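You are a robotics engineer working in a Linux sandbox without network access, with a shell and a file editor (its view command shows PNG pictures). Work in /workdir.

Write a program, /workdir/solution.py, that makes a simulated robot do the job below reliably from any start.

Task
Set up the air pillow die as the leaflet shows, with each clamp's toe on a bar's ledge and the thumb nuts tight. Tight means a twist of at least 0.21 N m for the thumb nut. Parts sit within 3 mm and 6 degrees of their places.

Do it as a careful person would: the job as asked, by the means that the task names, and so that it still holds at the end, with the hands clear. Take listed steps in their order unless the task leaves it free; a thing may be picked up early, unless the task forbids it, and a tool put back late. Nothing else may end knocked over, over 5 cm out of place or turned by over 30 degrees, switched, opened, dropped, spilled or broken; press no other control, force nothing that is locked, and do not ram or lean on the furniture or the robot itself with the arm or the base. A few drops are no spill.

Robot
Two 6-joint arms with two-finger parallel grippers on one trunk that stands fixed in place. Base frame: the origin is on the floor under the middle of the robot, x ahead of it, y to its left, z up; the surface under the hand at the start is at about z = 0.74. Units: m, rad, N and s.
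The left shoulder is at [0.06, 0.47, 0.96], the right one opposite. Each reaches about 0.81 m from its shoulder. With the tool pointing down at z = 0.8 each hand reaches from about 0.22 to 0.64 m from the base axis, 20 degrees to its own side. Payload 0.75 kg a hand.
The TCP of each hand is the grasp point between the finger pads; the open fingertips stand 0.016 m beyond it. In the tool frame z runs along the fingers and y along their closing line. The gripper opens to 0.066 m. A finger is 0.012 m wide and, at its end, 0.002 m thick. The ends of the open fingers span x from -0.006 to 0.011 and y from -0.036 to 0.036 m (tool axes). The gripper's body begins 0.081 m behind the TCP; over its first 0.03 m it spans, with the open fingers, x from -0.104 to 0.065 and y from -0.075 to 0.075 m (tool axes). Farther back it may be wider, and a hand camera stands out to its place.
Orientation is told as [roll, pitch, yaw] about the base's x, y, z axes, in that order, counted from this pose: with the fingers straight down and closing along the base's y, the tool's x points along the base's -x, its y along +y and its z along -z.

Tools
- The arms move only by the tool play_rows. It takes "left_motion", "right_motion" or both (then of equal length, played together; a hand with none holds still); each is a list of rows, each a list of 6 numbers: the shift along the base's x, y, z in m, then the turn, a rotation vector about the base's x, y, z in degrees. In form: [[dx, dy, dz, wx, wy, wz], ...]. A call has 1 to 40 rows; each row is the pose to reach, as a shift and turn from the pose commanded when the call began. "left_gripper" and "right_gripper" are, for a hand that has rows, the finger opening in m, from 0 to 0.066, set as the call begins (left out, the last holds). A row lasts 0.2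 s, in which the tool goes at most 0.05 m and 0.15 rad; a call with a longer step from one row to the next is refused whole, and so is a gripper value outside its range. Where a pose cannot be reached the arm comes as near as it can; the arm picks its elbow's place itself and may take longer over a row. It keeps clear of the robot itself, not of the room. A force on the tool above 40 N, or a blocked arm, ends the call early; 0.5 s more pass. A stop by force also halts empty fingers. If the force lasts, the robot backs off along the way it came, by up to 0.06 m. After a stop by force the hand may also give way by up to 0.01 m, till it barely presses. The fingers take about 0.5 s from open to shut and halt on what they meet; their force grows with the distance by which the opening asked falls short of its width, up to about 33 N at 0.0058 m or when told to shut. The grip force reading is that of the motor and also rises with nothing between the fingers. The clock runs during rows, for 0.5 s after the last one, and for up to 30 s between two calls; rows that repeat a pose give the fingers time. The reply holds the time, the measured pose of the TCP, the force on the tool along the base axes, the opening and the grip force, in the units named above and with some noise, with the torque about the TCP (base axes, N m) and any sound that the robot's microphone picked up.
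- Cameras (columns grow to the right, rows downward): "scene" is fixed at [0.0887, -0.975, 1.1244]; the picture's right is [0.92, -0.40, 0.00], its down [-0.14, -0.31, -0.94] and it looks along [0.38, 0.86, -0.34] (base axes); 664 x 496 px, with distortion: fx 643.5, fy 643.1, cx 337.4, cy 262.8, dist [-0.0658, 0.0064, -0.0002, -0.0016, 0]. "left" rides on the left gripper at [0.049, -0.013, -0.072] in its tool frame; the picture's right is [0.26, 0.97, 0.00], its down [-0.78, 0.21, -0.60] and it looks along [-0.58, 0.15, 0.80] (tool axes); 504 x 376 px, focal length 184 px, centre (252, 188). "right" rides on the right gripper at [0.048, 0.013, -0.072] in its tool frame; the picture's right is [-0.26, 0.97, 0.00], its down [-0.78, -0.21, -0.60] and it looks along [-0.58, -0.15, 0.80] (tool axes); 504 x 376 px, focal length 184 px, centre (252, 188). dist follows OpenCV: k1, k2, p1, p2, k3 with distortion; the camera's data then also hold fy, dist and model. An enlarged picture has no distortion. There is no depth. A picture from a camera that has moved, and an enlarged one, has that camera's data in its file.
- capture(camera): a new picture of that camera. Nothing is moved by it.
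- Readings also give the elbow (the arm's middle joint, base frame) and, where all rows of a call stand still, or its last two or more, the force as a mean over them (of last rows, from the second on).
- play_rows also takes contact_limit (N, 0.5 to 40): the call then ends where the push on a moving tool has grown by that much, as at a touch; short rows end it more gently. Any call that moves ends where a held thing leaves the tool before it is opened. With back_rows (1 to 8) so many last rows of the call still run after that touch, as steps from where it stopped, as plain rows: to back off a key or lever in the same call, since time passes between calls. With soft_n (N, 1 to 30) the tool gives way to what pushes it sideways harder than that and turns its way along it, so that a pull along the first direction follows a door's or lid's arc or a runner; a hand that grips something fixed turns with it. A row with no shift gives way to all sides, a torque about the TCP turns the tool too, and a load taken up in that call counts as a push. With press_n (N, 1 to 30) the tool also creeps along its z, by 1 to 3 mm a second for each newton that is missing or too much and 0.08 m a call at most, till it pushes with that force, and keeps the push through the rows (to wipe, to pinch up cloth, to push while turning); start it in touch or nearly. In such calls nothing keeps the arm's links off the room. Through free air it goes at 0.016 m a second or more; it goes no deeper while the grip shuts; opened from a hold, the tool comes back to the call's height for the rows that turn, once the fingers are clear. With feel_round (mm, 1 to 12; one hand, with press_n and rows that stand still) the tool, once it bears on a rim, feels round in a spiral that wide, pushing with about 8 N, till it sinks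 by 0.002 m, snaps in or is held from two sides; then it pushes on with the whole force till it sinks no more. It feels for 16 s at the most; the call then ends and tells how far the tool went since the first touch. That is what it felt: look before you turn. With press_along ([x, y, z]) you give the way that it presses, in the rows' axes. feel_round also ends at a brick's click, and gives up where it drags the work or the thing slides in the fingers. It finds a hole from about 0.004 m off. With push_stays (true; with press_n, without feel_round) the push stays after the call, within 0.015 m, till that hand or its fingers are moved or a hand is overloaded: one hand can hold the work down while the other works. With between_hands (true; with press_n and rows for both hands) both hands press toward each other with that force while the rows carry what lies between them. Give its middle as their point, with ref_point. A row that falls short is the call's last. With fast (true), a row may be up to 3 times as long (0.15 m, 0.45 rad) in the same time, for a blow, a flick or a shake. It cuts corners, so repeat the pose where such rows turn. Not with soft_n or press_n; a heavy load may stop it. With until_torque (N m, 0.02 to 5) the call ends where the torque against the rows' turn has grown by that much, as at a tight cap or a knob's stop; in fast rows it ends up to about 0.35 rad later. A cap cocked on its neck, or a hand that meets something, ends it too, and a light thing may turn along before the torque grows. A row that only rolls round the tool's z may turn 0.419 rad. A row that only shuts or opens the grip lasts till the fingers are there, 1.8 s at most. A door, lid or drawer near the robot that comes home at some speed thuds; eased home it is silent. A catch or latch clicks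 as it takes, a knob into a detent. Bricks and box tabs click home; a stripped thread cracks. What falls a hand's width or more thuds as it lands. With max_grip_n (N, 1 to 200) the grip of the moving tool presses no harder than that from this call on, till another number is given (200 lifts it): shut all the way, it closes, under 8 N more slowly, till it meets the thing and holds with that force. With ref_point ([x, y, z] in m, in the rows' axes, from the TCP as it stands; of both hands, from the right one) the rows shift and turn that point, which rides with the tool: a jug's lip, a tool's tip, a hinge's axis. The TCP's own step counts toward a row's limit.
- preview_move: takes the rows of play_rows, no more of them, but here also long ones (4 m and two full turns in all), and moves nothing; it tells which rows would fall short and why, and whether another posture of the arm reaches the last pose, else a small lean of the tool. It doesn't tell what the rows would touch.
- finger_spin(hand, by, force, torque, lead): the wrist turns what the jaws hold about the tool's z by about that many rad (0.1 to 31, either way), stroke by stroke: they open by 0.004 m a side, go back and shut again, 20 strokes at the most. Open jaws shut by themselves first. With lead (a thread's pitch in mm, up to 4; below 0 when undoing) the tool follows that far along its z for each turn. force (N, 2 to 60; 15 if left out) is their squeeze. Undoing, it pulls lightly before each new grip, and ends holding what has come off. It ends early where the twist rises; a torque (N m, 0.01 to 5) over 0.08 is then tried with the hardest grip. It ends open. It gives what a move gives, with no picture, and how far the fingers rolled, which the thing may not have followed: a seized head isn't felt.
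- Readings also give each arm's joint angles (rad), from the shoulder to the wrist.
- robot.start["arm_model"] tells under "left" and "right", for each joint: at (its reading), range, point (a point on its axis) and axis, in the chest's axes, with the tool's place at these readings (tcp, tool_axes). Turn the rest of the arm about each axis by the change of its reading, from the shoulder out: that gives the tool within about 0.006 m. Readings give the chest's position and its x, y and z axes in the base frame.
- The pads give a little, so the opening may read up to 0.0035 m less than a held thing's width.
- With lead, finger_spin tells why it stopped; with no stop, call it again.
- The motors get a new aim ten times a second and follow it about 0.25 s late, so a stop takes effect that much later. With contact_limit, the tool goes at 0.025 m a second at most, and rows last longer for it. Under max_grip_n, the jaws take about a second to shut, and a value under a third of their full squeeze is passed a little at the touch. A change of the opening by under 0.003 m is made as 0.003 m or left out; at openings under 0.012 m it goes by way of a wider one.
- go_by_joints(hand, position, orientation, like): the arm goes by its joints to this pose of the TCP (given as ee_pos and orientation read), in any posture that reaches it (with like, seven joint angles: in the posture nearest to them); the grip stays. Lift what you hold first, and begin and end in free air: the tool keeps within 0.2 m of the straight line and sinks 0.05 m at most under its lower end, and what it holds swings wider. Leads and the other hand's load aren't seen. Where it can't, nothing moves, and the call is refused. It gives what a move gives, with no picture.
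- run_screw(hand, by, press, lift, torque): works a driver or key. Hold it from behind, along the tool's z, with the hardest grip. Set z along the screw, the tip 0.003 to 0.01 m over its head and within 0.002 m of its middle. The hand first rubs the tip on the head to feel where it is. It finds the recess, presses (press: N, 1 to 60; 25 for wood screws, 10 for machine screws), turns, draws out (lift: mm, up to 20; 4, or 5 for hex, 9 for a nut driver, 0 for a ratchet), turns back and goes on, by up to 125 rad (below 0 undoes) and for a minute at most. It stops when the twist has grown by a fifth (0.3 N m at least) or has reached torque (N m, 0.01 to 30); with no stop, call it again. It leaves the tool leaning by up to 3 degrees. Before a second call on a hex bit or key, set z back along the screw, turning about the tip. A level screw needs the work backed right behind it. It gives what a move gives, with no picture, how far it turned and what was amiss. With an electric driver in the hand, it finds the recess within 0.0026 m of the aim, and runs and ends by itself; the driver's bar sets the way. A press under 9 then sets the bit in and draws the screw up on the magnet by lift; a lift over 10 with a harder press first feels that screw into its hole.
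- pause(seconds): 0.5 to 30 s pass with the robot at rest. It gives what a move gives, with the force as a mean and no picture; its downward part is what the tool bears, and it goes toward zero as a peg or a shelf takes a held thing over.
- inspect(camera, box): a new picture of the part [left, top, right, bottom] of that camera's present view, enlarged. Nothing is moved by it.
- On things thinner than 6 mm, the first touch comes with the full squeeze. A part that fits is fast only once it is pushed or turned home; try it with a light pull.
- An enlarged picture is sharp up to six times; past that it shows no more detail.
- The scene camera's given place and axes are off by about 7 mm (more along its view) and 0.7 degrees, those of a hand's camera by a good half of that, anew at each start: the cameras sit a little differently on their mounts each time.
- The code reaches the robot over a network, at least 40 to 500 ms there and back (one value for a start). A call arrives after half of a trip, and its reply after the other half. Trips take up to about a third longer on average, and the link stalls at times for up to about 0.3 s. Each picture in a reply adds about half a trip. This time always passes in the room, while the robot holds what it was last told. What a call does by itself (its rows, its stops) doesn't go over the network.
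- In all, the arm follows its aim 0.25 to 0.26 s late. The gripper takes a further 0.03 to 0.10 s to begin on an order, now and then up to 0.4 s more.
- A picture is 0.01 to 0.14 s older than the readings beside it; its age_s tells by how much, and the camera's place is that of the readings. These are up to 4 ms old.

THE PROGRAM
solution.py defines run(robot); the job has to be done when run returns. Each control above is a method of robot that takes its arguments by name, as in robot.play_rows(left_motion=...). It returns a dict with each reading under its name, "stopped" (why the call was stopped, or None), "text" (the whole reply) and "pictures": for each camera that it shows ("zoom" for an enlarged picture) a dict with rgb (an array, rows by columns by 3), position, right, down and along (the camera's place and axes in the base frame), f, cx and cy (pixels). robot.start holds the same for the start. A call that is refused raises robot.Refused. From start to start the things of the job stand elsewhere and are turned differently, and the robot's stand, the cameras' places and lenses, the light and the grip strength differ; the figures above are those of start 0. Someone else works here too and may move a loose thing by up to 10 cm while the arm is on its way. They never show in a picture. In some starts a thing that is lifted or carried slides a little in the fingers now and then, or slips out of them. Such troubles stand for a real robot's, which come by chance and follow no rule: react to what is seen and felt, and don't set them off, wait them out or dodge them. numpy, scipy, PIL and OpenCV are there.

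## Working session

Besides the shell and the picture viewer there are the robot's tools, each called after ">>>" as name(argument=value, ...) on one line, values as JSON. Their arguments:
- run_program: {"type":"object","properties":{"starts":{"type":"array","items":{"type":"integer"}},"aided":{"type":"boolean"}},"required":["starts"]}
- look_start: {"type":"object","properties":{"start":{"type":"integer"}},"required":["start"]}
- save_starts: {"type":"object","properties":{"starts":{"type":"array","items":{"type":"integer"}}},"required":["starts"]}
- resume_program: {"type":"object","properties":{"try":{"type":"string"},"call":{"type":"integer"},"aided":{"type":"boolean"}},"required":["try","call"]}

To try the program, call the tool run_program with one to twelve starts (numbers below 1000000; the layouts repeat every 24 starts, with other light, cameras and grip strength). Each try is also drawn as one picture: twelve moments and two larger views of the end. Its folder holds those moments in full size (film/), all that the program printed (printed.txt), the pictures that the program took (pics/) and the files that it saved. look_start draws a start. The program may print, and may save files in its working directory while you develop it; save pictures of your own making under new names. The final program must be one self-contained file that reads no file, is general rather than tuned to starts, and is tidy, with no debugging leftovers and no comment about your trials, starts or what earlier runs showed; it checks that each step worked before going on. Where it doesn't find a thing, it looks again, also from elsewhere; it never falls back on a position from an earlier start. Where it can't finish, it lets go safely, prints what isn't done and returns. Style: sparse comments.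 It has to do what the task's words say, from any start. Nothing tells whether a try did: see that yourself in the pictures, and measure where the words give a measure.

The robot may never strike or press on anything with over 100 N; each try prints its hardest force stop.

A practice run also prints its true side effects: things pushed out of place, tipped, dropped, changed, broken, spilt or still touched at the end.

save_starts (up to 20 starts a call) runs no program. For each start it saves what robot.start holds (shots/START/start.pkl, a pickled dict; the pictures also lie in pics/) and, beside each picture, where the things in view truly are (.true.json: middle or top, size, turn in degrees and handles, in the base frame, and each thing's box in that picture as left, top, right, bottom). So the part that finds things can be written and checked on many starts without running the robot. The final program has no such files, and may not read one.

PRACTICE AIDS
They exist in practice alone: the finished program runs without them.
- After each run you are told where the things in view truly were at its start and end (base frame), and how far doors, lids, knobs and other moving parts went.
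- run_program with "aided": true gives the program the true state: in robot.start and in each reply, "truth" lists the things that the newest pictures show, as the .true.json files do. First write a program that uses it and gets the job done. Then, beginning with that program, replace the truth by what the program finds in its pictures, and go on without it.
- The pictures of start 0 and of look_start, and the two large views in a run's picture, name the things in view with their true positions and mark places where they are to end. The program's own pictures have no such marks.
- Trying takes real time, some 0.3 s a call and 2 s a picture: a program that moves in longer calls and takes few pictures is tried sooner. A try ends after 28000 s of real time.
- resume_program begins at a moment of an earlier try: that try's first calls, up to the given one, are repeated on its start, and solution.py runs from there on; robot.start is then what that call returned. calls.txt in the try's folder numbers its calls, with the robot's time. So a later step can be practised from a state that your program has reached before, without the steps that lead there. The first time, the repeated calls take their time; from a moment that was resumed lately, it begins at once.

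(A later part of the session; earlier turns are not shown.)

```bash
cd /workdir; ls; wc -l src/*.py; cat build.py; ls runs | tail -20
```

```text
build.py
old
pics
runs
shots
solution.py
src
start0
tmp
   233 src/arm.py
    62 src/dev.py
    18 src/e0.py
    19 src/e1.py
    34 src/e10.py
    57 src/e11.py
     8 src/e12.py
    52 src/e2.py
    35 src/e3.py
    13 src/e4.py
     7 src/e5.py
    84 src/e6.py
    85 src/e7.py
    92 src/e8.py
    71 src/e9.py
    42 src/exp_base.py
   448 src/job.py
   136 src/kin.py
    64 src/mesh.py
    78 src/models.py
   195 src/move.py
     0 src/nojob.py
   341 src/plan.py
   284 src/see.py
     9 src/state.py
   206 src/vis.py
   186 src/world.py
  2859 total
import sys,re
final='--final' in sys.argv
names=[a for a in sys.argv[1:] if not a.startswith('--')]
BASE=open('/workdir/src/ORDER').read().split()
text=''.join(open(f'/workdir/src/{n}.py').read() for n in BASE+names+([] if final else ['dev']))
if final: text=''.join(l for l in text.splitlines(True) if '#DBG' not in l)
open('/workdir/solution.py','w').write(text)
compile(text,'solution.py','exec'); print(len(text.splitlines()),'lines')
026_start55
026_start56
026_start58
026_start59
026_start62
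026_start63
026_start64
027_start100
027_start101
027_start102
027_start105
027_start107
027_start108
027_start109
027_start111
027_start113
027_start116
027_start118
027_start122
028_start116
```

```bash
cd /workdir; sed -n 1,420p src/job.py
```

```text
LEAD = 0.00125 / (2 * PI)
TIGHT = 0.21
NOHEEL = 0
NAMES = {"ring": "valve ring", "spot": "spot electrodes", "corner": "corner electrodes", "long": "long bars",
         "short": "short bars", "clamp": "toe clamps", "nut": "thumb nuts"}
# Where to try a part next when it does not go in: beside its place, or for a bar between corners along it.
AROUND = [(0, 0)] * 2 + [(r * math.cos(a), r * math.sin(a)) for r in (0.0013, 0.0024) for a in np.arange(6) * 7 * PI / 6]
ALONG = [(0, y / 1000) for y in (0, 0, 0.7, -0.7, 1.4, -1.4, 2.2, -2.2)]


def sits(kind, where, seat):
    off = apart(where, seat)
    return (norm(off[:2]) < 0.0025 and abs(off[2]) < 0.002 and norm(off[3:5]) < 0.07
            and (kind in ROUND or abs(off[5]) < 0.09))


class Job(Workplace):
    """Picking, seating and tightening, with a check after each."""

    def locate(self, arm, part):
        """Measure a loose part from near by; one that is not there is given up as lost."""
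        if part in self.bench.parts:
            view = closeup(self.bench, arm, part.mesh, part.pose)
            fit = view.fit(part, part.pose, freedom(part, 0.4))
            colour = view.coloured(part, fit.t)
            dbg("  seen", fit.score, fit.count, colour, apart(fit.t, part.pose) * 1000)  #DBG
            keep("fit", kind=part.kind, t=inv(view.cam) @ fit.t)  #DBG
            if fit.score > 0.4 and colour > (0.6 if fit.score < 0.65 else 0.3):
                part.pose = fit.t
                return True
            self.bench.lose(part)
        return False

    def pick(self, move):
        arm, part, tool = move.arm, move.part, move.grasp.tool
        planned, twist = part.pose, inv(part.pose) @ move.source
        self.use(arm)
        self.travel(arm, arm.ik(self.hover(arm, move.source @ tool, 0.04), True), opening=0.066)
        self.look(arm)
        if not self.locate(arm, part) or strides(planned, part.pose, 0.004, 0.08) > 1:
            return
        part.failures += 1
        miss = arm.settle(shift(z=0.008) @ part.pose @ twist @ tool, 0.0015, 0.003, 0.01, 3, opening=move.opening)
        if miss[2] < 0.005 and self.locate(arm, part):
            miss = arm.settle(part.pose @ twist @ tool, 0.001, 0.001, 0.003, 8)
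            if miss[2] < 0.003:
                arm.jaws(0)
                dbg("  closed", arm.opening * 1000, move.grasp.width * 1000)  #DBG
                if abs(arm.opening - move.grasp.width + 0.0005) < (0.0045 if move.target is None else 0.002):
                    off = apart(inv(part.pose @ twist) @ arm.pose, tool, PAD[:3, 3])
                    arm.held, arm.grasp = part, nudge(tool, off * [1, 0, 1, 0, 1, 0], PAD[:3, 3])
                    arm.load = MASS[part.kind]
                    part.failures, part.flat = part.failures - 1, move.target is not None
                    self.bench.parts.remove(part)
                else:
                    arm.jaws(min(max(move.opening, arm.opening + 0.008), 0.066))
        self.rise(arm)

    def regard(self, arm):
        """Measure how the part lies in the fingers; tells whether that is clear."""
        part, tool = arm.held, arm.pose
        where, pad = tool @ inv(arm.grasp), (tool @ PAD)[:3, 3]
        view = closeup(self.bench, arm, part.mesh, where)
        ahead = np.cross(tool[:3, 1], [0, 0, 1])
        axes = np.array([ahead / norm(ahead), tool[:3, 1], np.cross(ahead, tool[:3, 1]) / norm(ahead)]).T
        lever = np.cross(axes.T, apply(where, part.mesh.centre) - pad).T
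        jac = np.block([[axes, lever], [np.zeros((3, 3)), axes]])
        firm, loose = (jac @ np.diag(np.square(s)) @ jac.T for s in ([0.002, 0.0006, 0.0004, 0.015, 0.04, 0.04],
                                                                     [0.008, 0.0006, 0.006, 0.02, 0.3, 0.15]))
        best, other = view.fit(part, where, firm, 0.003), view.fit(part, where, loose, 0.006)
        if max(best.score, other.score) < 0.62:
            frame = pose(axes, pad)
            starts = [frame @ shift(x, 0, z) @ ry(a) @ inv(frame) @ where
                      for x in (0, -0.006, 0.006) for z in (0, -0.005) for a in (0, -0.25, 0.25)]
            other = max([other] + [view.fit(part, t, loose) for t in starts], key=lambda f: f.score)
        dbg("  inhand", best.score, other.score, best.count, apart(best.t, where) * 1000, apart(other.t, where) * 1000, arm.opening * 1000)  #DBG
        if other.score > best.score + 0.06:
            best = other
        keep("fit", kind=part.kind, t=inv(view.cam) @ best.t)  #DBG
        if best.score > 0.42:
            arm.grasp = inv(best.t) @ tool
        return best.score > 0.42

    def let_go(self, arm, room):
        part, arm.held, arm.load = arm.held, None, 0.0
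        part.pose = arm.pose @ inv(arm.grasp)
        self.bench.parts.append(part)
        arm.jaws(min(arm.opening + room, 0.066))
        self.rise(arm, 0.03)
        return part

    def set_down(self, arm, target):
        part = arm.held
        arm.settle(shift(z=0.006) @ target @ arm.grasp, 0.002, 0.003, tries=2)
        arm.follow(arm.line(shift(z=-0.0015) @ target @ arm.grasp, 0.003), False)
        self.let_go(arm, 0.012).pose = target
        if not part.flat or target[2, 2] < 0.999:
            self.bench.lose(part)

    def deliver(self, arm, seat, may_seat=True):
        """Bring the held part to its seat, or to a place from which it can be taken better."""
        part = arm.held
        self.rise(arm)
        may_seat &= self.regard(arm)
        grasp, move = arm.grasp, Plan(self.bench, self.arms, part, seat).from_hand(arm, may_seat)
        if move is None:
            move = Move(0, arm, part, part.pose, False)
        dbg(" PUT", move.seated, move.cost, apart(move.target, seat) * 1000 if move.seated else (move.target[:3, 3] * 1000, move.target[2, :3]))  #DBG
        self.travel(arm, arm.ik(self.hover(arm, move.target @ arm.grasp), True))
        self.look(arm)
        self.regard(arm)
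        if strides(grasp, arm.grasp, 0.003, 0.08) > 1:
            return
        if not move.seated:
            if clearance(self.bench.boxes()[2:], move.target, part_points(part)) > 0.002 or move.target is part.pose:
                self.set_down(arm, move.target)
        elif self.insert(arm, move.target, seat):
            self.let_go(arm, 0.0085 if part.kind == "nut" else 0.0065)
            part.seat = seat
            self.check(part)
        else:
            part.failures += 1
            self.blame(part, seat)
            self.deliver(arm, seat, False)

    def check(self, part):
        """Leave a part counted as seated only if it is seen to sit."""
        sitting, part.doubted = self.confirm(part, part.seat), False
        if not sitting:
            part.seat, part.flat, part.failures = None, False, part.failures + 1
        if sitting is None:
            self.bench.lose(part)

    def gap(self, kind, seat):
        """The corners at the ends of a bar's seat, and by how much each stands back from the bar's end."""
        out = []
        for corner in (p for p in self.bench.parts if p.kind == "corner" and p.seat is not None and kind in BARS):
            ends = apply(inv(seat) @ corner.pose @ shift(-0.03) @ rz([PI / 4, -PI / 4]), [[0.025, 0, 0], [0.035, 0, 0]])
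            out += [(end[0, 1], corner, np.abs(end[:, 1]).min() - MESH[kind].verts[:, 1].max())
                    for end in ends if np.abs(end[:, 0]).max() < 0.012]
        return [item[1:] for item in sorted(out, key=lambda item: item[0])]

    def blame(self, part, seat):
        """After a part has not gone in, look again at its neighbours; give a bar more room if it needs it."""
        gap = self.gap(part.kind, seat)
        self.bench.doubt(seat[:3, 3], 0.065)
        if gap and (sum(room for _, room in gap) < 0.0004 or part.failures % 3 == 0):
            min(gap, key=lambda item: item[1])[0].seat = None

    def insert(self, arm, target, seat):
        """Lower the held part past each edge that can stop it."""
        kind, gap = arm.held.kind, self.gap(arm.held.kind, seat)
        if len(gap) == 2:
            dbg("  gap", gap[0][1] * 1000, gap[1][1] * 1000)  #DBG
            target = target @ shift(y=(gap[1][1] - gap[0][1]) / 2)
        gates = [(ENTRY[kind] - target[2, 3] + seat[2, 3], ALONG if kind in BARS else AROUND)]
        for gate, offsets in gates + [(ENTRY["corner"], AROUND[:8])] * (kind in BARS):
            depth, height, grasp = max(gate - 0.011, -0.002), gate, arm.grasp
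            for k, offset in enumerate(offsets):
                aim = target @ shift(*offset)
                if k:
                    arm.follow(arm.line(shift(z=max(gate, height) + 0.004) @ aim @ arm.grasp, 0.004))
                    if k % 4 == 1 or kind in BARS:
                        self.look(arm)
                        self.regard(arm)
                    if strides(grasp, arm.grasp, 0.004, 0.1) > 1 or k > 2 and height > gate + 0.004:
                        return False
                goal = aim @ arm.grasp
                arm.settle(shift(z=max(gate, height) + 0.004) @ goal, 0.0006, 0.0025, tries=8)
                for press in (0, 0.003):
                    arm.follow(arm.line(shift(z=depth - press) @ goal, 0.003), False)
                    height = arm.miss(goal)[2]
                    dbg("  down", k, gate * 1000, arm.miss(goal) * 1000)  #DBG
                    if height < max(min(depth + 0.004, gate - 0.004), 0.001) or height > gate + 0.004:
                        break
                if height < max(gate - 0.0035, 0.002):
                    target = aim
                    break
            else:
                return False
            if gate > 0.02 and self.regard(arm) and strides(grasp, arm.grasp, 0.004, 0.1) > 1:
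                return False
        if kind in BARS and abs(apart(target, seat)[4]) > 0.07:
            self.tuck(arm, target, seat)
        elif kind == "nut":
            self.start_thread(arm, seat, target)
        elif kind == "corner":
            for _ in range(5):
                along = apart(arm.pose @ inv(arm.grasp), seat)[1]
                dbg("  along", along * 1000)  #DBG
                if abs(along) < 0.0004:
                    break
                arm.follow(arm.line(shift(z=0.001) @ seat @ arm.grasp, 0.003), False)
        elif depth > 0:
            arm.follow(arm.line(shift(z=-0.001) @ goal, 0.003), False)
        return True

    def tuck(self, arm, target, seat):
        """Draw a leaning bar's foot toward its low side, so that the high side comes off the groove's rim."""
        low = seat[:3, 0] * np.sign(apart(target, seat)[4])
        for pull in (0.002, 0.003, 0.004):
            goal = shift(*low * pull) @ target @ arm.grasp
            arm.follow(arm.line(shift(z=0.001) @ goal, 0.002) + arm.line(shift(z=-0.002) @ goal, 0.002, goal), False)
            dbg("  tuck", arm.miss(target @ arm.grasp) * 1000)  #DBG
            if arm.miss(goal)[2] < 0.0012:
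                break

    def find_near(self, arm, part, seat):
        """The pose of a part that was let go at its seat, or None."""
        kind, yaw = part.kind, 0.001 if part.kind in ROUND else 0.06
        arm.jaws(0.066)
        self.look(arm)
        view = closeup(self.bench, arm, part.mesh, seat)
        home = seat @ shift(z=ENTRY[kind] * (kind == "nut"))
        best = view.fit(part, home, [0.0015, 0.0015, 0.002 if kind == "nut" else 0.0005, 0.015, 0.015, yaw], 0.003)
        starts = [home, part.pose, home @ shift(z=0.005)]
        if kind == "clamp":
            starts += [seat @ rz(a) for a in (-0.1, 0.1)]
            starts += [seat @ shift(z=0.003) @ rz(a) @ ry(-0.08) for a in np.radians([-30, -20, -10, 10, 20, 30])]
        if best.score < 0.42:
            beside = slide_search(view.pic, part.mesh, inv(view.cam) @ home, view.pic.f / 10, view.others(part))
            starts += [view.cam @ t for _, t in beside]
        other = max((view.fit(part, t, [0.002, 0.002, 0.003, 0.1, 0.1, 2 * yaw], 0.003) for t in starts), key=lambda f: f.score)
        dbg("  placed", best.score, other.score, best.count, apart(best.t, seat) * 1000, apart(other.t, seat) * 1000, view.coloured(part, best.t))  #DBG
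        if other.score > best.score + (0.13 if kind in BRASS else 0.05):
            best = other
        keep("fit", kind=part.kind, t=inv(view.cam) @ best.t)  #DBG
        if best.score > 0.42:
            return best.t

    def confirm(self, part, seat):
        """Look whether a part sits, and push a clamp straight; tells None if the part is not there."""
        sides = []
        for attempt in range(12):
            where = self.find_near(self.active, part, seat)
            if where is None and self.inspect(seat[:3, 3], 0.16, attempt):
                where = self.find_near(self.active, part, seat)
            if where is None:
                return None
            part.pose, off = where, apart(where, seat)
            if part.kind == "nut":
                return norm(off[:2]) < 0.002 and norm(off[3:5]) < 0.07
            if part.kind == "corner" and abs(off[1]) > 0.001 + 0.0004 * part.failures:
                return False
            if part.kind != "clamp" or norm(off[:2]) > 0.003 or attempt == 11:
                return sits(part.kind, where, seat)
            if sits("clamp", where, seat) and abs(off[5]) < 0.05 + 0.005 * attempt:
                return True
            side = np.sign(off[3] if abs(off[3]) > 0.07 else off[5])
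            if not self.straighten(part, seat, side, 0.0015 * sides.count(side)):
                return sits("clamp", where, seat)
            sides.append(side)

    def straighten(self, clamp, seat, side, extra):
        """Push a clamp whose heel stands out to one side, by the heel if that is in reach, else by the toe."""
        boxes, lift = self.bench.boxes(clamp), np.clip(2 * apart(clamp.pose, seat)[2], 0, 0.004)
        for side, *where in ((side, (0.008, 0.011), (0.0055, 0.004 + lift), 0.0095 + lift),
                             (-side, (-0.02, -0.015, -0.011), (0.003, 0.005), 0.0085)):
            (poses, own), out = pushes(seat, side, *where), seat[:3, 1] * side
            back = shift(*out * 0.014)
            cost = own + [np.maximum(*(rate(arm, boxes, t, 0, least=-0.001) for t in (poses, back @ poses))) for arm in self.arms]
            if np.isfinite(cost.min()) and NOHEEL * where[0][0] <= 0:
                arm, goal = self.arms[cost.min(1).argmin()], poses[cost.min(0).argmin()]
                dbg("  straighten", arm.hand, where[0][0] > 0, side, extra * 1000, cost.min(), apart(goal, seat @ DOWN) * 1000)  #DBG
                self.use(arm)
                self.travel(arm, arm.ik(self.hover(arm, back @ goal), True), opening=0.0)
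                arm.settle(back @ goal, 0.001, 0.001)
                f0 = np.array(arm.reply[arm.hand + "_force"])  #DBG
                for _ in range(2):
                    arm.follow(arm.line(shift(*-out * (0.001 + extra)) @ goal, 0.002), False)
                    dbg("  pushed", arm.miss(goal)[:3] * 1000, f0, arm.reply[arm.hand + "_force"])  #DBG
                arm.follow(arm.line(shift(z=0.002) @ back @ goal, 0.005))
                self.rise(arm, 0.03)
                return True
        return False

    def orbit(self, arm, seat, tool, height, begin, end, lead=LEAD):
        """Lead the hand round a stud, rising or sinking with the thread."""
        angles = np.linspace(begin, end, int(abs(end - begin) / 0.13) + 2)[1:]
        heights = np.maximum(height + lead * (angles - begin), 0)
        arm.follow(list(arm.ik(seat @ shift(z=heights) @ rz(angles) @ tool)), lead == 0)
        return heights[-1]

    def start_thread(self, arm, seat, target):
        height, begin = ENTRY["nut"] - 0.0015, heading(inv(seat) @ target)
        poses = seat @ shift(z=ENTRY["nut"] - 0.0005) @ rz(begin - CIRCLE) @ arm.grasp
        free = np.isfinite(rate(arm, self.bench.boxes(), poses, WIDTH["nut"] + 0.008, least=-0.001))
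        free[1:] &= np.abs(np.diff(arm.ik(poses)[:, 5])) < 1
        self.orbit(arm, seat, arm.grasp, height, begin, begin - CIRCLE[max(np.append(free, False).argmin() - 3, 0)])

    def nut_height(self, arm, nut, guess):
        view = closeup(self.bench, arm, nut.mesh, nut.seat @ shift(z=guess))
        fit = max((view.fit(nut, nut.seat @ shift(z=z), [0.0004, 0.0004, 0.002, 0.01, 0.01, 0.001], 0.002)
                   for z in (guess, 0, 0.003, 0.006)), key=lambda f: f.score)
        keep("fit", kind="nut", t=inv(view.cam) @ fit.t)  #DBG
        dbg("  height", fit.score, fit.count, guess * 1000, apart(fit.t, nut.seat) * 1000)  #DBG
        height = max(apart(fit.t, nut.seat)[2], 0) if fit.score > 0.4 else guess
        nut.pose = nut.seat @ shift(z=height)
        return height

    def tighten(self, nut):
        """Run a nut down, see that its clamp is still straight, and turn on till the twist is felt."""
        seat, boxes = nut.seat, self.bench.boxes(nut)
        _, arm, tool, begin, span = min(
            ((cost + g.cost * (1 + nut.low), arm, g.tool, begin, span) for arm in self.arms
             for g, cost, begin, span in zip(TURNING, *sweeps(arm, boxes, seat, tools_of(TURNING), -0.001))), key=lambda way: way[0])
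        dbg(" TURN", arm.hand, _, math.degrees(math.acos(-tool[2, 2])), tool[2, 3] * 1000, math.degrees(begin), math.degrees(span), arm.ik(seat @ rz(begin) @ tool)[2], arm.reply["time_s"])  #DBG
        if span == 0:
            return
        height, wide, end = apart(nut.pose, seat)[2], WIDTH["nut"] + 0.008, begin - span
        enough, floor = 0.25 / tool[2, 2] ** 2, -1 if nut.low else 0.0012
        self.use(arm)
        self.travel(arm, arm.ik(self.hover(arm, seat @ shift(z=height) @ rz(begin) @ tool), True), opening=0.066)
        self.look(arm)
        height, turned, seen = self.nut_height(arm, nut, height), 0.0, 0.0
        while turned < 30 and nut.felt < enough and height > floor:
            if turned:
                self.orbit(arm, seat, tool, height + 0.003, end, begin, 0)
            arm.settle(seat @ shift(z=height + 0.0003) @ rz(begin) @ tool, 0.001, 0.0012, opening=wide)
            if turned > seen + (2.5 if height > 0.001 else 1):
                seen, height = turned, self.nut_height(arm, nut, height)
            arm.jaws(0)
            dbg("  grip", arm.opening * 1000, arm.twist(), turned, arm.miss(seat @ shift(z=height) @ rz(begin) @ tool) * 1000)  #DBG
            if abs(arm.opening - WIDTH["nut"]) > 0.003:
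                break
            angle = begin
            while angle > end + 0.01 and nut.felt < enough and height > floor:
                step = min(max((height - (0.0005 if nut.low else 0.0009)) / LEAD, 0.1), angle - end)
                try:
                    height, angle, turned = self.orbit(arm, seat, tool, height, angle, angle - step), angle - step, turned + step
                except Upset:
                    # Fingers slide off a nut that will turn no further.
                    nut.felt += 0.15 * (height < 0.0005 and arm.opening < 0.007)
                    raise
                nut.felt += max(arm.twist() - TIGHT, 0) * (height < 0.0007)
                dbg("   step", step, height * 1000, arm.twist(), arm.opening * 1000, arm.miss(seat @ shift(z=height) @ rz(angle) @ tool) * 1000)  #DBG
                if abs(arm.opening - WIDTH["nut"]) > 0.0015:
                    break
            arm.jaws(wide)
        arm.jaws(wide)
        self.rise(arm, 0.03)
        height = self.nut_height(arm, nut, height)
        nut.tight, nut.felt = nut.felt >= enough and height < 0.0008, 0.0
        if not nut.low and height < 0.002:
            clamp = min((p for p in self.bench.parts if p.kind == "clamp"), key=lambda p: norm(p.centre - nut.centre))
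            self.confirm(clamp, clamp.seat)
            nut.low = True

    def recover(self):
        arm = self.active
        if arm.dropped():
            arm.held.pose = shift(*arm.pose[:2, 3])
            self.bench.lose(arm.held)
            self.bench.doubt(arm.pose[:3, 3], 0.06)
            arm.held, arm.load = None, 0.0
        if not arm.held:
            arm.jaws(min(arm.opening + 0.012, 0.066))
        self.rise(arm, 0.01)

    def find(self, kind):
        """Search from ever nearer till what was mislaid, or is missing of this kind, is found."""
        bench = self.bench
        bench.mislaid |= {kind} & set(bench.missing())
        place = np.zeros(3) if bench.last_seen is None else bench.last_seen
        for variant in range(3):
            for part in bench.loose() if bench.mislaid and variant == 2 else []:
                if norm(part.centre - place) < 0.12:
                    bench.lose(part)
            self.search(place, variant)
        bench.last_seen = None

    def next_move(self, kind, seat):
        """What has fallen or lies on the plate is taken first."""
        bench = self.bench
        loose = [p for p in bench.loose() if p.kind == kind]
        astray = [p for p in loose if p.fallen or not p.flat or bench.level(p.centre) > TABLE]
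        for part in sorted(astray, key=lambda p: (p.failures // 4, norm(p.pose[:3, 3] - seat[:3, 3]))):
            move = (not part.fallen and choose(bench, self.arms, [part], seat)) or rescue(bench, self.arms, part)
            if move:
                return move
        return choose(bench, self.arms, [p for p in loose if p not in astray], seat)

    def advance(self, kind, seat):
        """Do the next thing that an open seat needs; tells whether there is one."""
        bench, holder = self.bench, next((a for a in self.arms if a.held), None)
        doubted = [p for p in bench.parts if p.doubted and p.seat is not None]
        unsure = [p for p in bench.parts if p.rivals]
        if holder:
            self.deliver(holder, seat, holder.held.kind == kind)
        elif bench.mislaid and bench.last_seen is not None:
            self.find(kind)
        elif unsure:
            self.size_up(unsure[0])
        elif doubted:
            self.inspect(doubted[0].centre, 0.18)
            self.check(doubted[0])
        elif bench.seated(seat):
            self.tighten(bench.seated(seat))
        else:
            move = self.next_move(kind, seat)
            dbg("MOVE", kind, move and (move.arm.hand, move.seated, round(move.cost, 1), round(math.degrees(math.acos(-(move.source @ move.grasp.tool)[2, 2]))), move.grasp.width, round(math.degrees(wrap(heading(move.source) - heading(move.part.pose))))), move and move.part.centre * 1000, seat[:3, 3] * 1000, self.active.reply["time_s"])  #DBG
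            if move is None:
                self.find(kind)
                return any(p.rivals for p in bench.parts) or self.next_move(kind, seat) is not None
            self.pick(move)
        return True

    def open_seats(self):
        return [(kind, seat) for kind in COUNT for seat in SEATS[kind]
                if not self.bench.seated(seat) or kind == "nut" and not self.bench.seated(seat).tight]

    def attempt(self, step, *args):
        """Tells whether a step came off, or None if it was upset."""
        try:
            if self.upset:
                self.recover()
            self.upset = False
            return step(*args)
```

```bash
cd /workdir; sed -n 420,448p src/job.py; cat src/see.py
```

```text
            return step(*args)
        except Upset as why:
            dbg("UPSET", why)  #DBG
            self.upset = True

    def work(self):
        tries = collections.Counter()
        while self.open_seats():
            kind, seat = self.open_seats()[0]
            tries[id(seat)] += 1
            if tries[id(seat)] > 50 or self.attempt(self.advance, kind, seat) is False:
                break

    def finish(self):
        if self.active and self.active.held:
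            self.deliver(self.active, SEATS[self.active.held.kind][0], False)
        if not any(arm.held for arm in self.arms):
            self.use(None)
        return self.active is None


def run(robot):
    job = Job(robot)
    if any(job.attempt(job.begin) for _ in range(3)):
        job.work()
    clear = any(job.attempt(job.finish) for _ in range(10))
    undone = [*dict.fromkeys(NAMES[kind] for kind, _ in job.open_seats())] + ["clearing the hands"] * (not clear)
    print("Not done: " + ", ".join(undone) + "." if undone else "The die is set up and its nuts are tight.")
    dbg("END", job.arms[0].reply["time_s"], job.arms[1].reply["time_s"])  #DBG


def silhouette(pic, mesh, t, mask=None, scale=1.0):
    mask = np.zeros(np.round(pic.size[::-1] * scale).astype(int), np.uint8) if mask is None else mask
    cam = apply(t, mesh.verts)
    if cam[:, 2].max() > 0.01:
        cam[:, 2] = np.maximum(cam[:, 2], 0.003)
        uv = np.round(((pic.project(cam) + 0.5) * scale - 0.5) * 8).astype(np.int32)
        for k in np.flatnonzero(((inv(t)[:3, 3] - mesh.anchors) * mesh.normals).sum(1) > 0):
            cv2.fillPoly(mask, [uv[list(mesh.faces[k])]], 1, shift=3)
    return mask


def grown(mask, pixels):
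    return cv2.distanceTransform((mask == 0).astype(np.uint8), cv2.DIST_L2, 5) < int(pixels) + 0.5


def on_level(pic, cam, uv, z):
    """Where the rays of pixels meet a level plane; rays that do not go down end far away."""
    rays = pic.rays(uv) @ cam[:3, :3].T
    return cam[:3, 3] + rays * (cam[2, 3] - z) / np.maximum(-rays[..., 2:], 1e-3)


def zoom_box(pic, uv, margin=1.35):
    low, high = uv.min(0), uv.max(0)
    size = pic.size * np.clip(((high - low + 8) * margin / pic.size).max(), 0.2, 1)
    corner = np.clip((low + high - size) / 2, 0, pic.size - size)
    return np.round(np.r_[corner, corner + size])


class View:
    """A hand camera's picture, split into brass, steel, bare table and the plate's top."""

    def __init__(self, bench, arm, box=None):
        self.bench, self.arm, self.pic = bench, arm, arm.picture(box)

    @property
    def cam(self):
        return self.arm.camera(self.arm.q)

    def others(self, skip=None):
        eye = inv(self.cam)
        out = [(p.mesh, eye @ p.pose) for p in self.bench.parts if p is not skip]
        held = self.arm.held
        return out + ([(held.mesh, self.arm.tool @ inv(self.arm.grasp))] if held not in (None, skip) else [])

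    def split(self):
        pic, eye = self.pic, inv(self.cam)
        r, g, b = np.moveaxis(pic.tone, -1, 0)
        self.ground = on_level(pic, self.cam, np.indices(pic.size).T, TABLE)
        self.open = (pic.hidden == 0) & self.bench.on_table(self.ground, -0.03)
        if self.bench.leaflet is not None:
            self.open &= ~grown(silhouette(pic, MESH["leaflet"], eye @ self.bench.leaflet), pic.f / 70)
        self.plate_mask = grown(silhouette(pic, MESH["slab"], eye), pic.f / 110)
        self.bare = self.open & ~self.plate_mask & self.bench.on_table(self.ground, 0.006)
        self.brass = (b + 4 < 0.62 * (np.minimum(r, g) + 4)) & (r > 0.8 * g) & self.open
        green = (g - (r + b) / 2) / (g + 60)
        table, window = (self.bare & ~self.brass & (green > 0.08)).astype(np.float32), (int(pic.f / 2.5),) * 2
        dark = g * cv2.blur(table, window) < 0.58 * cv2.blur(g * table, window)
        self.steel = ((green < 0.07) | dark) & self.bare & ~grown(self.brass, pic.f / 80) | self.on_plate()
        return self

    def on_plate(self):
        """Where the plate's plain top is darker than all round, or enclosed by edges."""
        pic, grey = self.pic, self.pic.tone.mean(2)
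        xy = on_level(pic, self.cam, np.indices(pic.size).T, 0)[..., :2]
        groove = np.abs(norm(np.maximum(np.abs(xy) - [0.03, 0.06], 0)) - 0.033) < 0.0115
        marks = (norm(np.abs(xy) - [0.11, 0.14]) < 0.007) | (np.abs(xy - [-0.108, 0.076]) < [0.006, 0.04]).all(-1)
        self.top = self.open & (np.abs(xy) < [0.123, 0.153]).all(-1) & ~groove & ~marks
        self.top &= ~grown(silhouette(pic, MESH["fittings"], inv(self.cam)) | self.brass, pic.f / 100)
        millimetre = pic.f / max(self.cam[2, 3], 0.1) / 1000
        window = np.ones((int(40 * millimetre) | 1,) * 2)
        bright = cv2.dilate(cv2.blur(grey, (5, 5)) * self.top, window)
        bright = cv2.erode(np.where(self.top, bright, 255).astype(np.float32), window)
        busy = (grey < 0.65 * bright) | (cv2.morphologyEx(grey, cv2.MORPH_GRADIENT, np.ones((3, 3))) > 0.17 * bright)
        return self.top & ~grown(~grown(busy & self.top, 5 * millimetre), 5 * millimetre + 1)

    def mask(self, kind):
        """The pixels that have a kind's colour, and those where that can be told."""
        return (self.brass, self.open) if kind in BRASS else (self.steel, self.bare | self.top)

    def coloured(self, part, where):
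        """How much of a part's silhouette has its colour, as far as that can be told."""
        colour, told = self.split().mask(part.kind)
        seen = (silhouette(self.pic, part.mesh, inv(self.cam) @ where) > 0) & told
        for mesh, t in self.others(part):
            seen &= silhouette(self.pic, mesh, t) == 0
        return (colour[seen].sum() + 200) / (seen.sum() + 200)

    def fit(self, part, where, spread, reach=0.004):
        """A part's pose from its edges; the spread (or covariance) is about the world's axes."""
        t = inv(self.cam) @ where
        axes = np.kron(np.eye(2), where[:3, :3])
        px = max(reach * self.pic.f / max(apply(t, part.mesh.centre)[2], 0.05), 3)
        cover = spread if np.ndim(spread) == 2 else np.diag(np.square(spread))
        others = self.others(part) + [(MESH["slab"], inv(self.cam) @ shift(z=-0.0012))]
        fit = fit_edges([self.pic], part.mesh, t, axes.T @ cover @ axes, others,
                        reach=[r for r in (px, px / 2, px / 4) if r > 3] + [3], gap=5)
        fit.t = self.cam @ fit.t
        return fit


def closeup(bench, arm, mesh, where):
    uv = arm.frame.project(apply(inv(arm.camera(arm.q)) @ where, mesh.verts))
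    return View(bench, arm, zoom_box(arm.frame, np.clip(uv, 0, arm.frame.size)))


def freedom(part, slack=1.0):
    """How far a loose part's pose may be off, along and about the world's axes."""
    if not part.flat:
        return np.array([0.008, 0.008, 0.008, 0.25, 0.25, 0.25]) * slack
    return [0.01, 0.01, 0.0004, 0.004, 0.004, 0.001 if part.kind in ROUND and abs(part.pose[2, 2]) > 0.99 else 0.2]


def guesses(view, kind, turns, blob, free, count):
    """Those of a part's resting poses whose silhouettes, slid about, cover a blob best."""
    pic, cam, mesh, scale = view.pic, view.cam, MESH[kind], 0.25
    small = [cv2.resize(m.astype(np.float32), None, fx=scale, fy=scale, interpolation=cv2.INTER_AREA) for m in (blob, free)]
    wide = [np.pad(m, 16) for m in small]
    middle = np.argwhere(blob).mean(0)[::-1]
    floor, out = float(view.bench.level(on_level(pic, cam, middle, 0.008))), []

    def placed(turn, uv):
        return shift(*on_level(pic, cam, uv, floor + apply(turn, mesh.centre)[2])[:2], floor) @ turn

    for turn in turns:
        shape = silhouette(pic, mesh, inv(cam) @ placed(turn, middle), scale=scale).astype(np.float32)
        if shape.sum() > 0.3 * small[0].sum():
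            inside, outside = (cv2.matchTemplate(m, shape, cv2.TM_CCORR) for m in wide)
            cover = inside / (small[0].sum() + 1.5 * outside)
            v, u = np.unravel_index(cover.argmax(), cover.shape)
            out.append((cover.max(), kind, placed(turn, middle + (np.array([u, v]) - 16) / scale)))
    return sorted(out, key=lambda g: -g[0])[:count]


def candidates(view, kinds, blob, free):
    """Parts that might make a blob. Those of a mislaid kind may lie any way up, or lean on something."""
    flat, leaning = [], []
    for kind in kinds:
        mislaid = kind in view.bench.mislaid
        for rest in RESTS[kind][:None if mislaid else 1]:
            yaws = np.arange(1 if kind in ROUND and abs(rest[2, 2]) > 0.99 else 30) * PI / 15
            flat += guesses(view, kind, rz(yaws) @ rest, blob, free, 4)
        if mislaid:
            turns = np.tile(np.eye(4), (300 if kind in ROUND else 1500, 1, 1))
            turns[:, :3, :3] = Rotation.random(len(turns), random_state=0).as_matrix()
            leaning += guesses(view, kind, grounded(kind, turns), blob, free, 12)
    best = max([g[0] for g in flat + leaning], default=0)
    flat = [g for g in flat if g[0] > 0.75 * best]
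    return ([Part(kind, where) for _, kind, where in flat]
            + [Part(kind, where, False) for _, kind, where in flat + leaning if kind in view.bench.mislaid])


def alike(a, b):
    axes = [2] if a.kind in ROUND else [0, 2]
    return a.flat == b.flat and norm(a.centre - b.centre) < 0.004 and np.abs(a.pose - b.pose)[:3, axes].max() < 0.15


def identify(view, blob, brass):
    """The part that a blob of the wide picture shows, or None."""
    bench, found = view.bench, []
    close = View(bench, view.arm, zoom_box(view.pic, np.argwhere(blob)[:, ::-1], 1.6)).split()
    pic, about = close.pic, bench.missing() + [p.kind for p in bench.loose()]
    colour, told = close.mask("ring" if brass else "nut")
    for mesh, t in close.others():
        told = told & ~grown(silhouette(pic, mesh, t), 3)
    near = sample(grown(blob, 2).astype(np.uint8), view.pic.project(pic.rays(np.indices(pic.size).T))) > 0
    blob, free = colour & told & near, told & ~colour
    kinds = [k for k in COUNT if (k in BRASS) == brass and k in about and blob.sum() > 200]
    for part in candidates(close, kinds, blob, free):
        fit = close.fit(part, part.pose, freedom(part), 0.004 if part.flat else 0.006)
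        part.pose = fit.t
        shape = silhouette(pic, part.mesh, inv(close.cam) @ fit.t) > 0
        whole = pic.shows(pic.project(apply(inv(close.cam) @ fit.t, part.mesh.verts)), 5).mean()
        cover = (shape & blob).sum() / (blob.sum() + 1.5 * (shape & free).sum())
        sure = whole > (0.99 if part.kind in BARS else 0.8) and (shape & told).sum() > 0.5 * shape.sum()
        worth = fit.score + cover - 0.08 * (not part.flat) - 0.05 * (part.kind not in bench.missing())
        keep("guess", kind=part.kind, t=fit.t, score=fit.score, worth=worth, whole=whole, cam=close.cam, flat=part.flat)  #DBG
        found.append((worth, sure and fit.score > 0.45 and (part.kind != "short" or cover > 0.72), part))
    found.sort(key=lambda f: -f[0])
    worth, sure, best = found[0] if found else (0, False, None)
    dbg("identify", sure and worth > 1.15 and (best.kind, best.flat), best and best.centre * 1000, best and best.pose[2, :3], best and math.degrees(heading(best.pose)), worth)  #DBG
    if best: keep("fit", kind=best.kind, t=inv(close.cam) @ best.pose)  #DBG
    if sure and worth > 1.15:
        rivals = []
        for part in (p for w, _, p in found if p.kind == best.kind in bench.mislaid and w > worth - 0.45):
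            rivals += [part] * (not any(alike(part, other) for other in rivals))
        best.rivals = [(p.pose, p.flat) for p in rivals[:12]]
        return best


def scan(view):
    """Forget loose parts that have gone from their places, and add the ones that are new."""
    bench, pic, eye = view.bench, view.split().pic, inv(view.cam)
    shapes = {p: silhouette(pic, p.mesh, eye @ p.pose) > 0 for p in bench.parts}
    known = np.zeros_like(view.open)
    if view.arm.held:
        known = grown(silhouette(pic, view.arm.held.mesh, view.arm.tool @ inv(view.arm.grasp)), 8)
    piles = sum(shapes.values(), known.astype(int))
    for part, shape in shapes.items():
        colour, told = view.mask(part.kind)
        seen = shape & told & (piles == 1) & (~view.plate_mask | (part.kind in BRASS and bench.level(part.centre) > TABLE))
        steep = min(2 * (view.cam[2, 3] - TABLE), 0.45) > norm(part.centre - view.cam[:3, 3])
        if part.seat is None and steep and seen.sum() > max(60, 0.4 * shape.sum()) and colour[seen].mean() < 0.25:
            dbg("gone", part.kind, part.centre * 1000, colour[seen].mean())  #DBG
            bench.lose(part)
        else:
            known |= grown(shape, 2 + 0.002 * pic.f / max(apply(eye, part.centre)[2], 0.05))
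    rays = view.ground - view.cam[:3, 3]
    depth, fall = rays @ view.cam[:3, 2], -rays[..., 2] / norm(rays)
    clear = view.open & (fall > 0.55) & (norm(rays) < 0.55)
    edges = cv2.morphologyEx(pic.tone, cv2.MORPH_GRADIENT, np.ones((5, 5))).max(2) / 4
    likely = view.bare | view.top & bool(bench.mislaid - set(BRASS))
    for brass, colour in ((True, view.brass), (False, view.steel & likely)):
        count, labels = cv2.connectedComponents(cv2.morphologyEx((colour & ~known).astype(np.uint8), cv2.MORPH_OPEN, np.ones((3, 3))))
        for blob in (labels == k for k in range(1, count)):
            area = ((depth[blob] / pic.f) ** 2 * depth[blob] / norm(rays[blob]) / fall[blob]).sum()
            rim = grown(blob, 3) & ~blob
            if 1.6e-4 < area < 0.012 and clear[blob].mean() > 0.5 and (brass or np.median(edges[rim]) > 5):
                part = identify(view, blob, brass) if view.open[rim].mean() > 0.8 and blob[2:-2, 2:-2].sum() == blob.sum() else None
                if part:
                    bench.add(part)
                elif brass or likely[rim].mean() > 0.6:
                    bench.leads.append(on_level(pic, view.cam, np.argwhere(blob).mean(0)[::-1], TABLE + 0.01))
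    bench.mislaid &= set(bench.missing())
    return clear & ((fall > 0.8) | ~view.plate_mask)


def sight_plate(view):
    """Teach the arm where its camera is; tells whether the plate was seen."""
    arm, pic, cam, plate = view.arm, view.pic, view.cam, MESH["plate"]
    guess, doubt, others = inv(cam), 5 * arm.doubt(arm.q), view.others()
    spread = np.sqrt(np.diag(doubt))
    blur = pic.f * (spread[3:].max() + spread[:3].max() / max(cam[2, 3], 0.05))

    def refine(t, reach):
        return fit_edges([pic], plate, t, doubt, others, reach, guess, cam[:3, 3])

    fit = refine(guess, (max(min(blur, 8), 3), 3, 2))
    if blur > 8 and fit.score < 0.75:
        seeds = [s for roll in np.linspace(-0.15, 0.15, 7) for s in slide_search(pic, plate, rz(roll) @ guess, min(blur, 80))]
        seeds.sort(key=lambda s: -s[0])
        fit = max([fit] + [refine(t, (16, 12, 8, 4, 2)) for _, t in seeds[:8]], key=lambda f: f.score)
        fit = max([fit] + [refine(t, (8, 4, 2)) for _, t in slide_search(pic, plate, fit.t, 20)], key=lambda f: f.score)
    miss = apart(fit.t, guess, cam[:3, 3])
    chi = miss @ inv(doubt) @ miss
    good = fit.count > 70 and (fit.score > 0.62 and chi < 12 or fit.score > 0.5 and chi < 3 and blur < 8)
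    keep("plate", hand=arm.hand, q=arm.q, fit=fit, cam=cam, good=good, load=arm.load, tcp=apply(inv(fit.t), arm.tool[:3, 3]) - arm.pose[:3, 3])  #DBG
    if not good and fit.count > 70: dbg("plate?", fit.score, fit.count, miss * 1000)  #DBG
    if good:
        arm.learn(arm.q, fit)
    return good


def sight_fingers(arm):
    """Measure how the camera sits on the gripper."""
    wide, close = (Picture(arm.shot(box)) for box in (None, (168, 100, 336, 226)))
    mesh, pivot = fingers_mesh(arm.opening), arm.eye0[:3, 3]
    fit = fit_edges([wide], mesh, arm.tool, [0.004] * 6, reach=(16, 12, 8, 4), pivot=pivot, gap=4)
    fit = fit_edges([wide, close], mesh, fit.t, [0.004] * 6, reach=(8, 4, 2, 2), prior=arm.tool, pivot=pivot, gap=4)
    dbg("fingers", arm.hand, fit.score, apart(fit.t, arm.tool, pivot) * 1000)  #DBG
    if fit.score > 0.8:
        arm.tool, arm.eye0 = fit.t, inv(fit.t)
        arm.adopt(arm.params)
    return fit.score > 0.8


def find_plate(pic):
    """The plate's pose in the scene camera's frame."""
    plate = MESH["plate"]
    seeds = [s for x in (0.4, 0.56) for y in (-0.15, -0.05, 0.05, 0.15)
             for s in slide_search(pic, plate, inv(pic.told) @ shift(x, y, 0.74 - TABLE), 70, count=2)]
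    seeds.sort(key=lambda s: -s[0])
    return max((fit_edges([pic], plate, t, [0.06] * 3 + [0.015, 0.015, 0.025], reach=(12, 8, 4, 2))
                for _, t in seeds[:8]), key=lambda f: f.score)


def find_leaflet(pic, cam, starts, spread, others=()):
    mesh, eye = MESH["leaflet"], inv(cam)
    fits = [fit_edges([pic], mesh, eye @ t, [spread, spread, 0.003, 0.008, 0.008, 4 * spread], others, (16, 10, 6, 3), pivot=np.zeros(3))
            for t in starts]
    best = max(fits, key=lambda f: f.score)
    best.t = cam @ best.t
    return best
```

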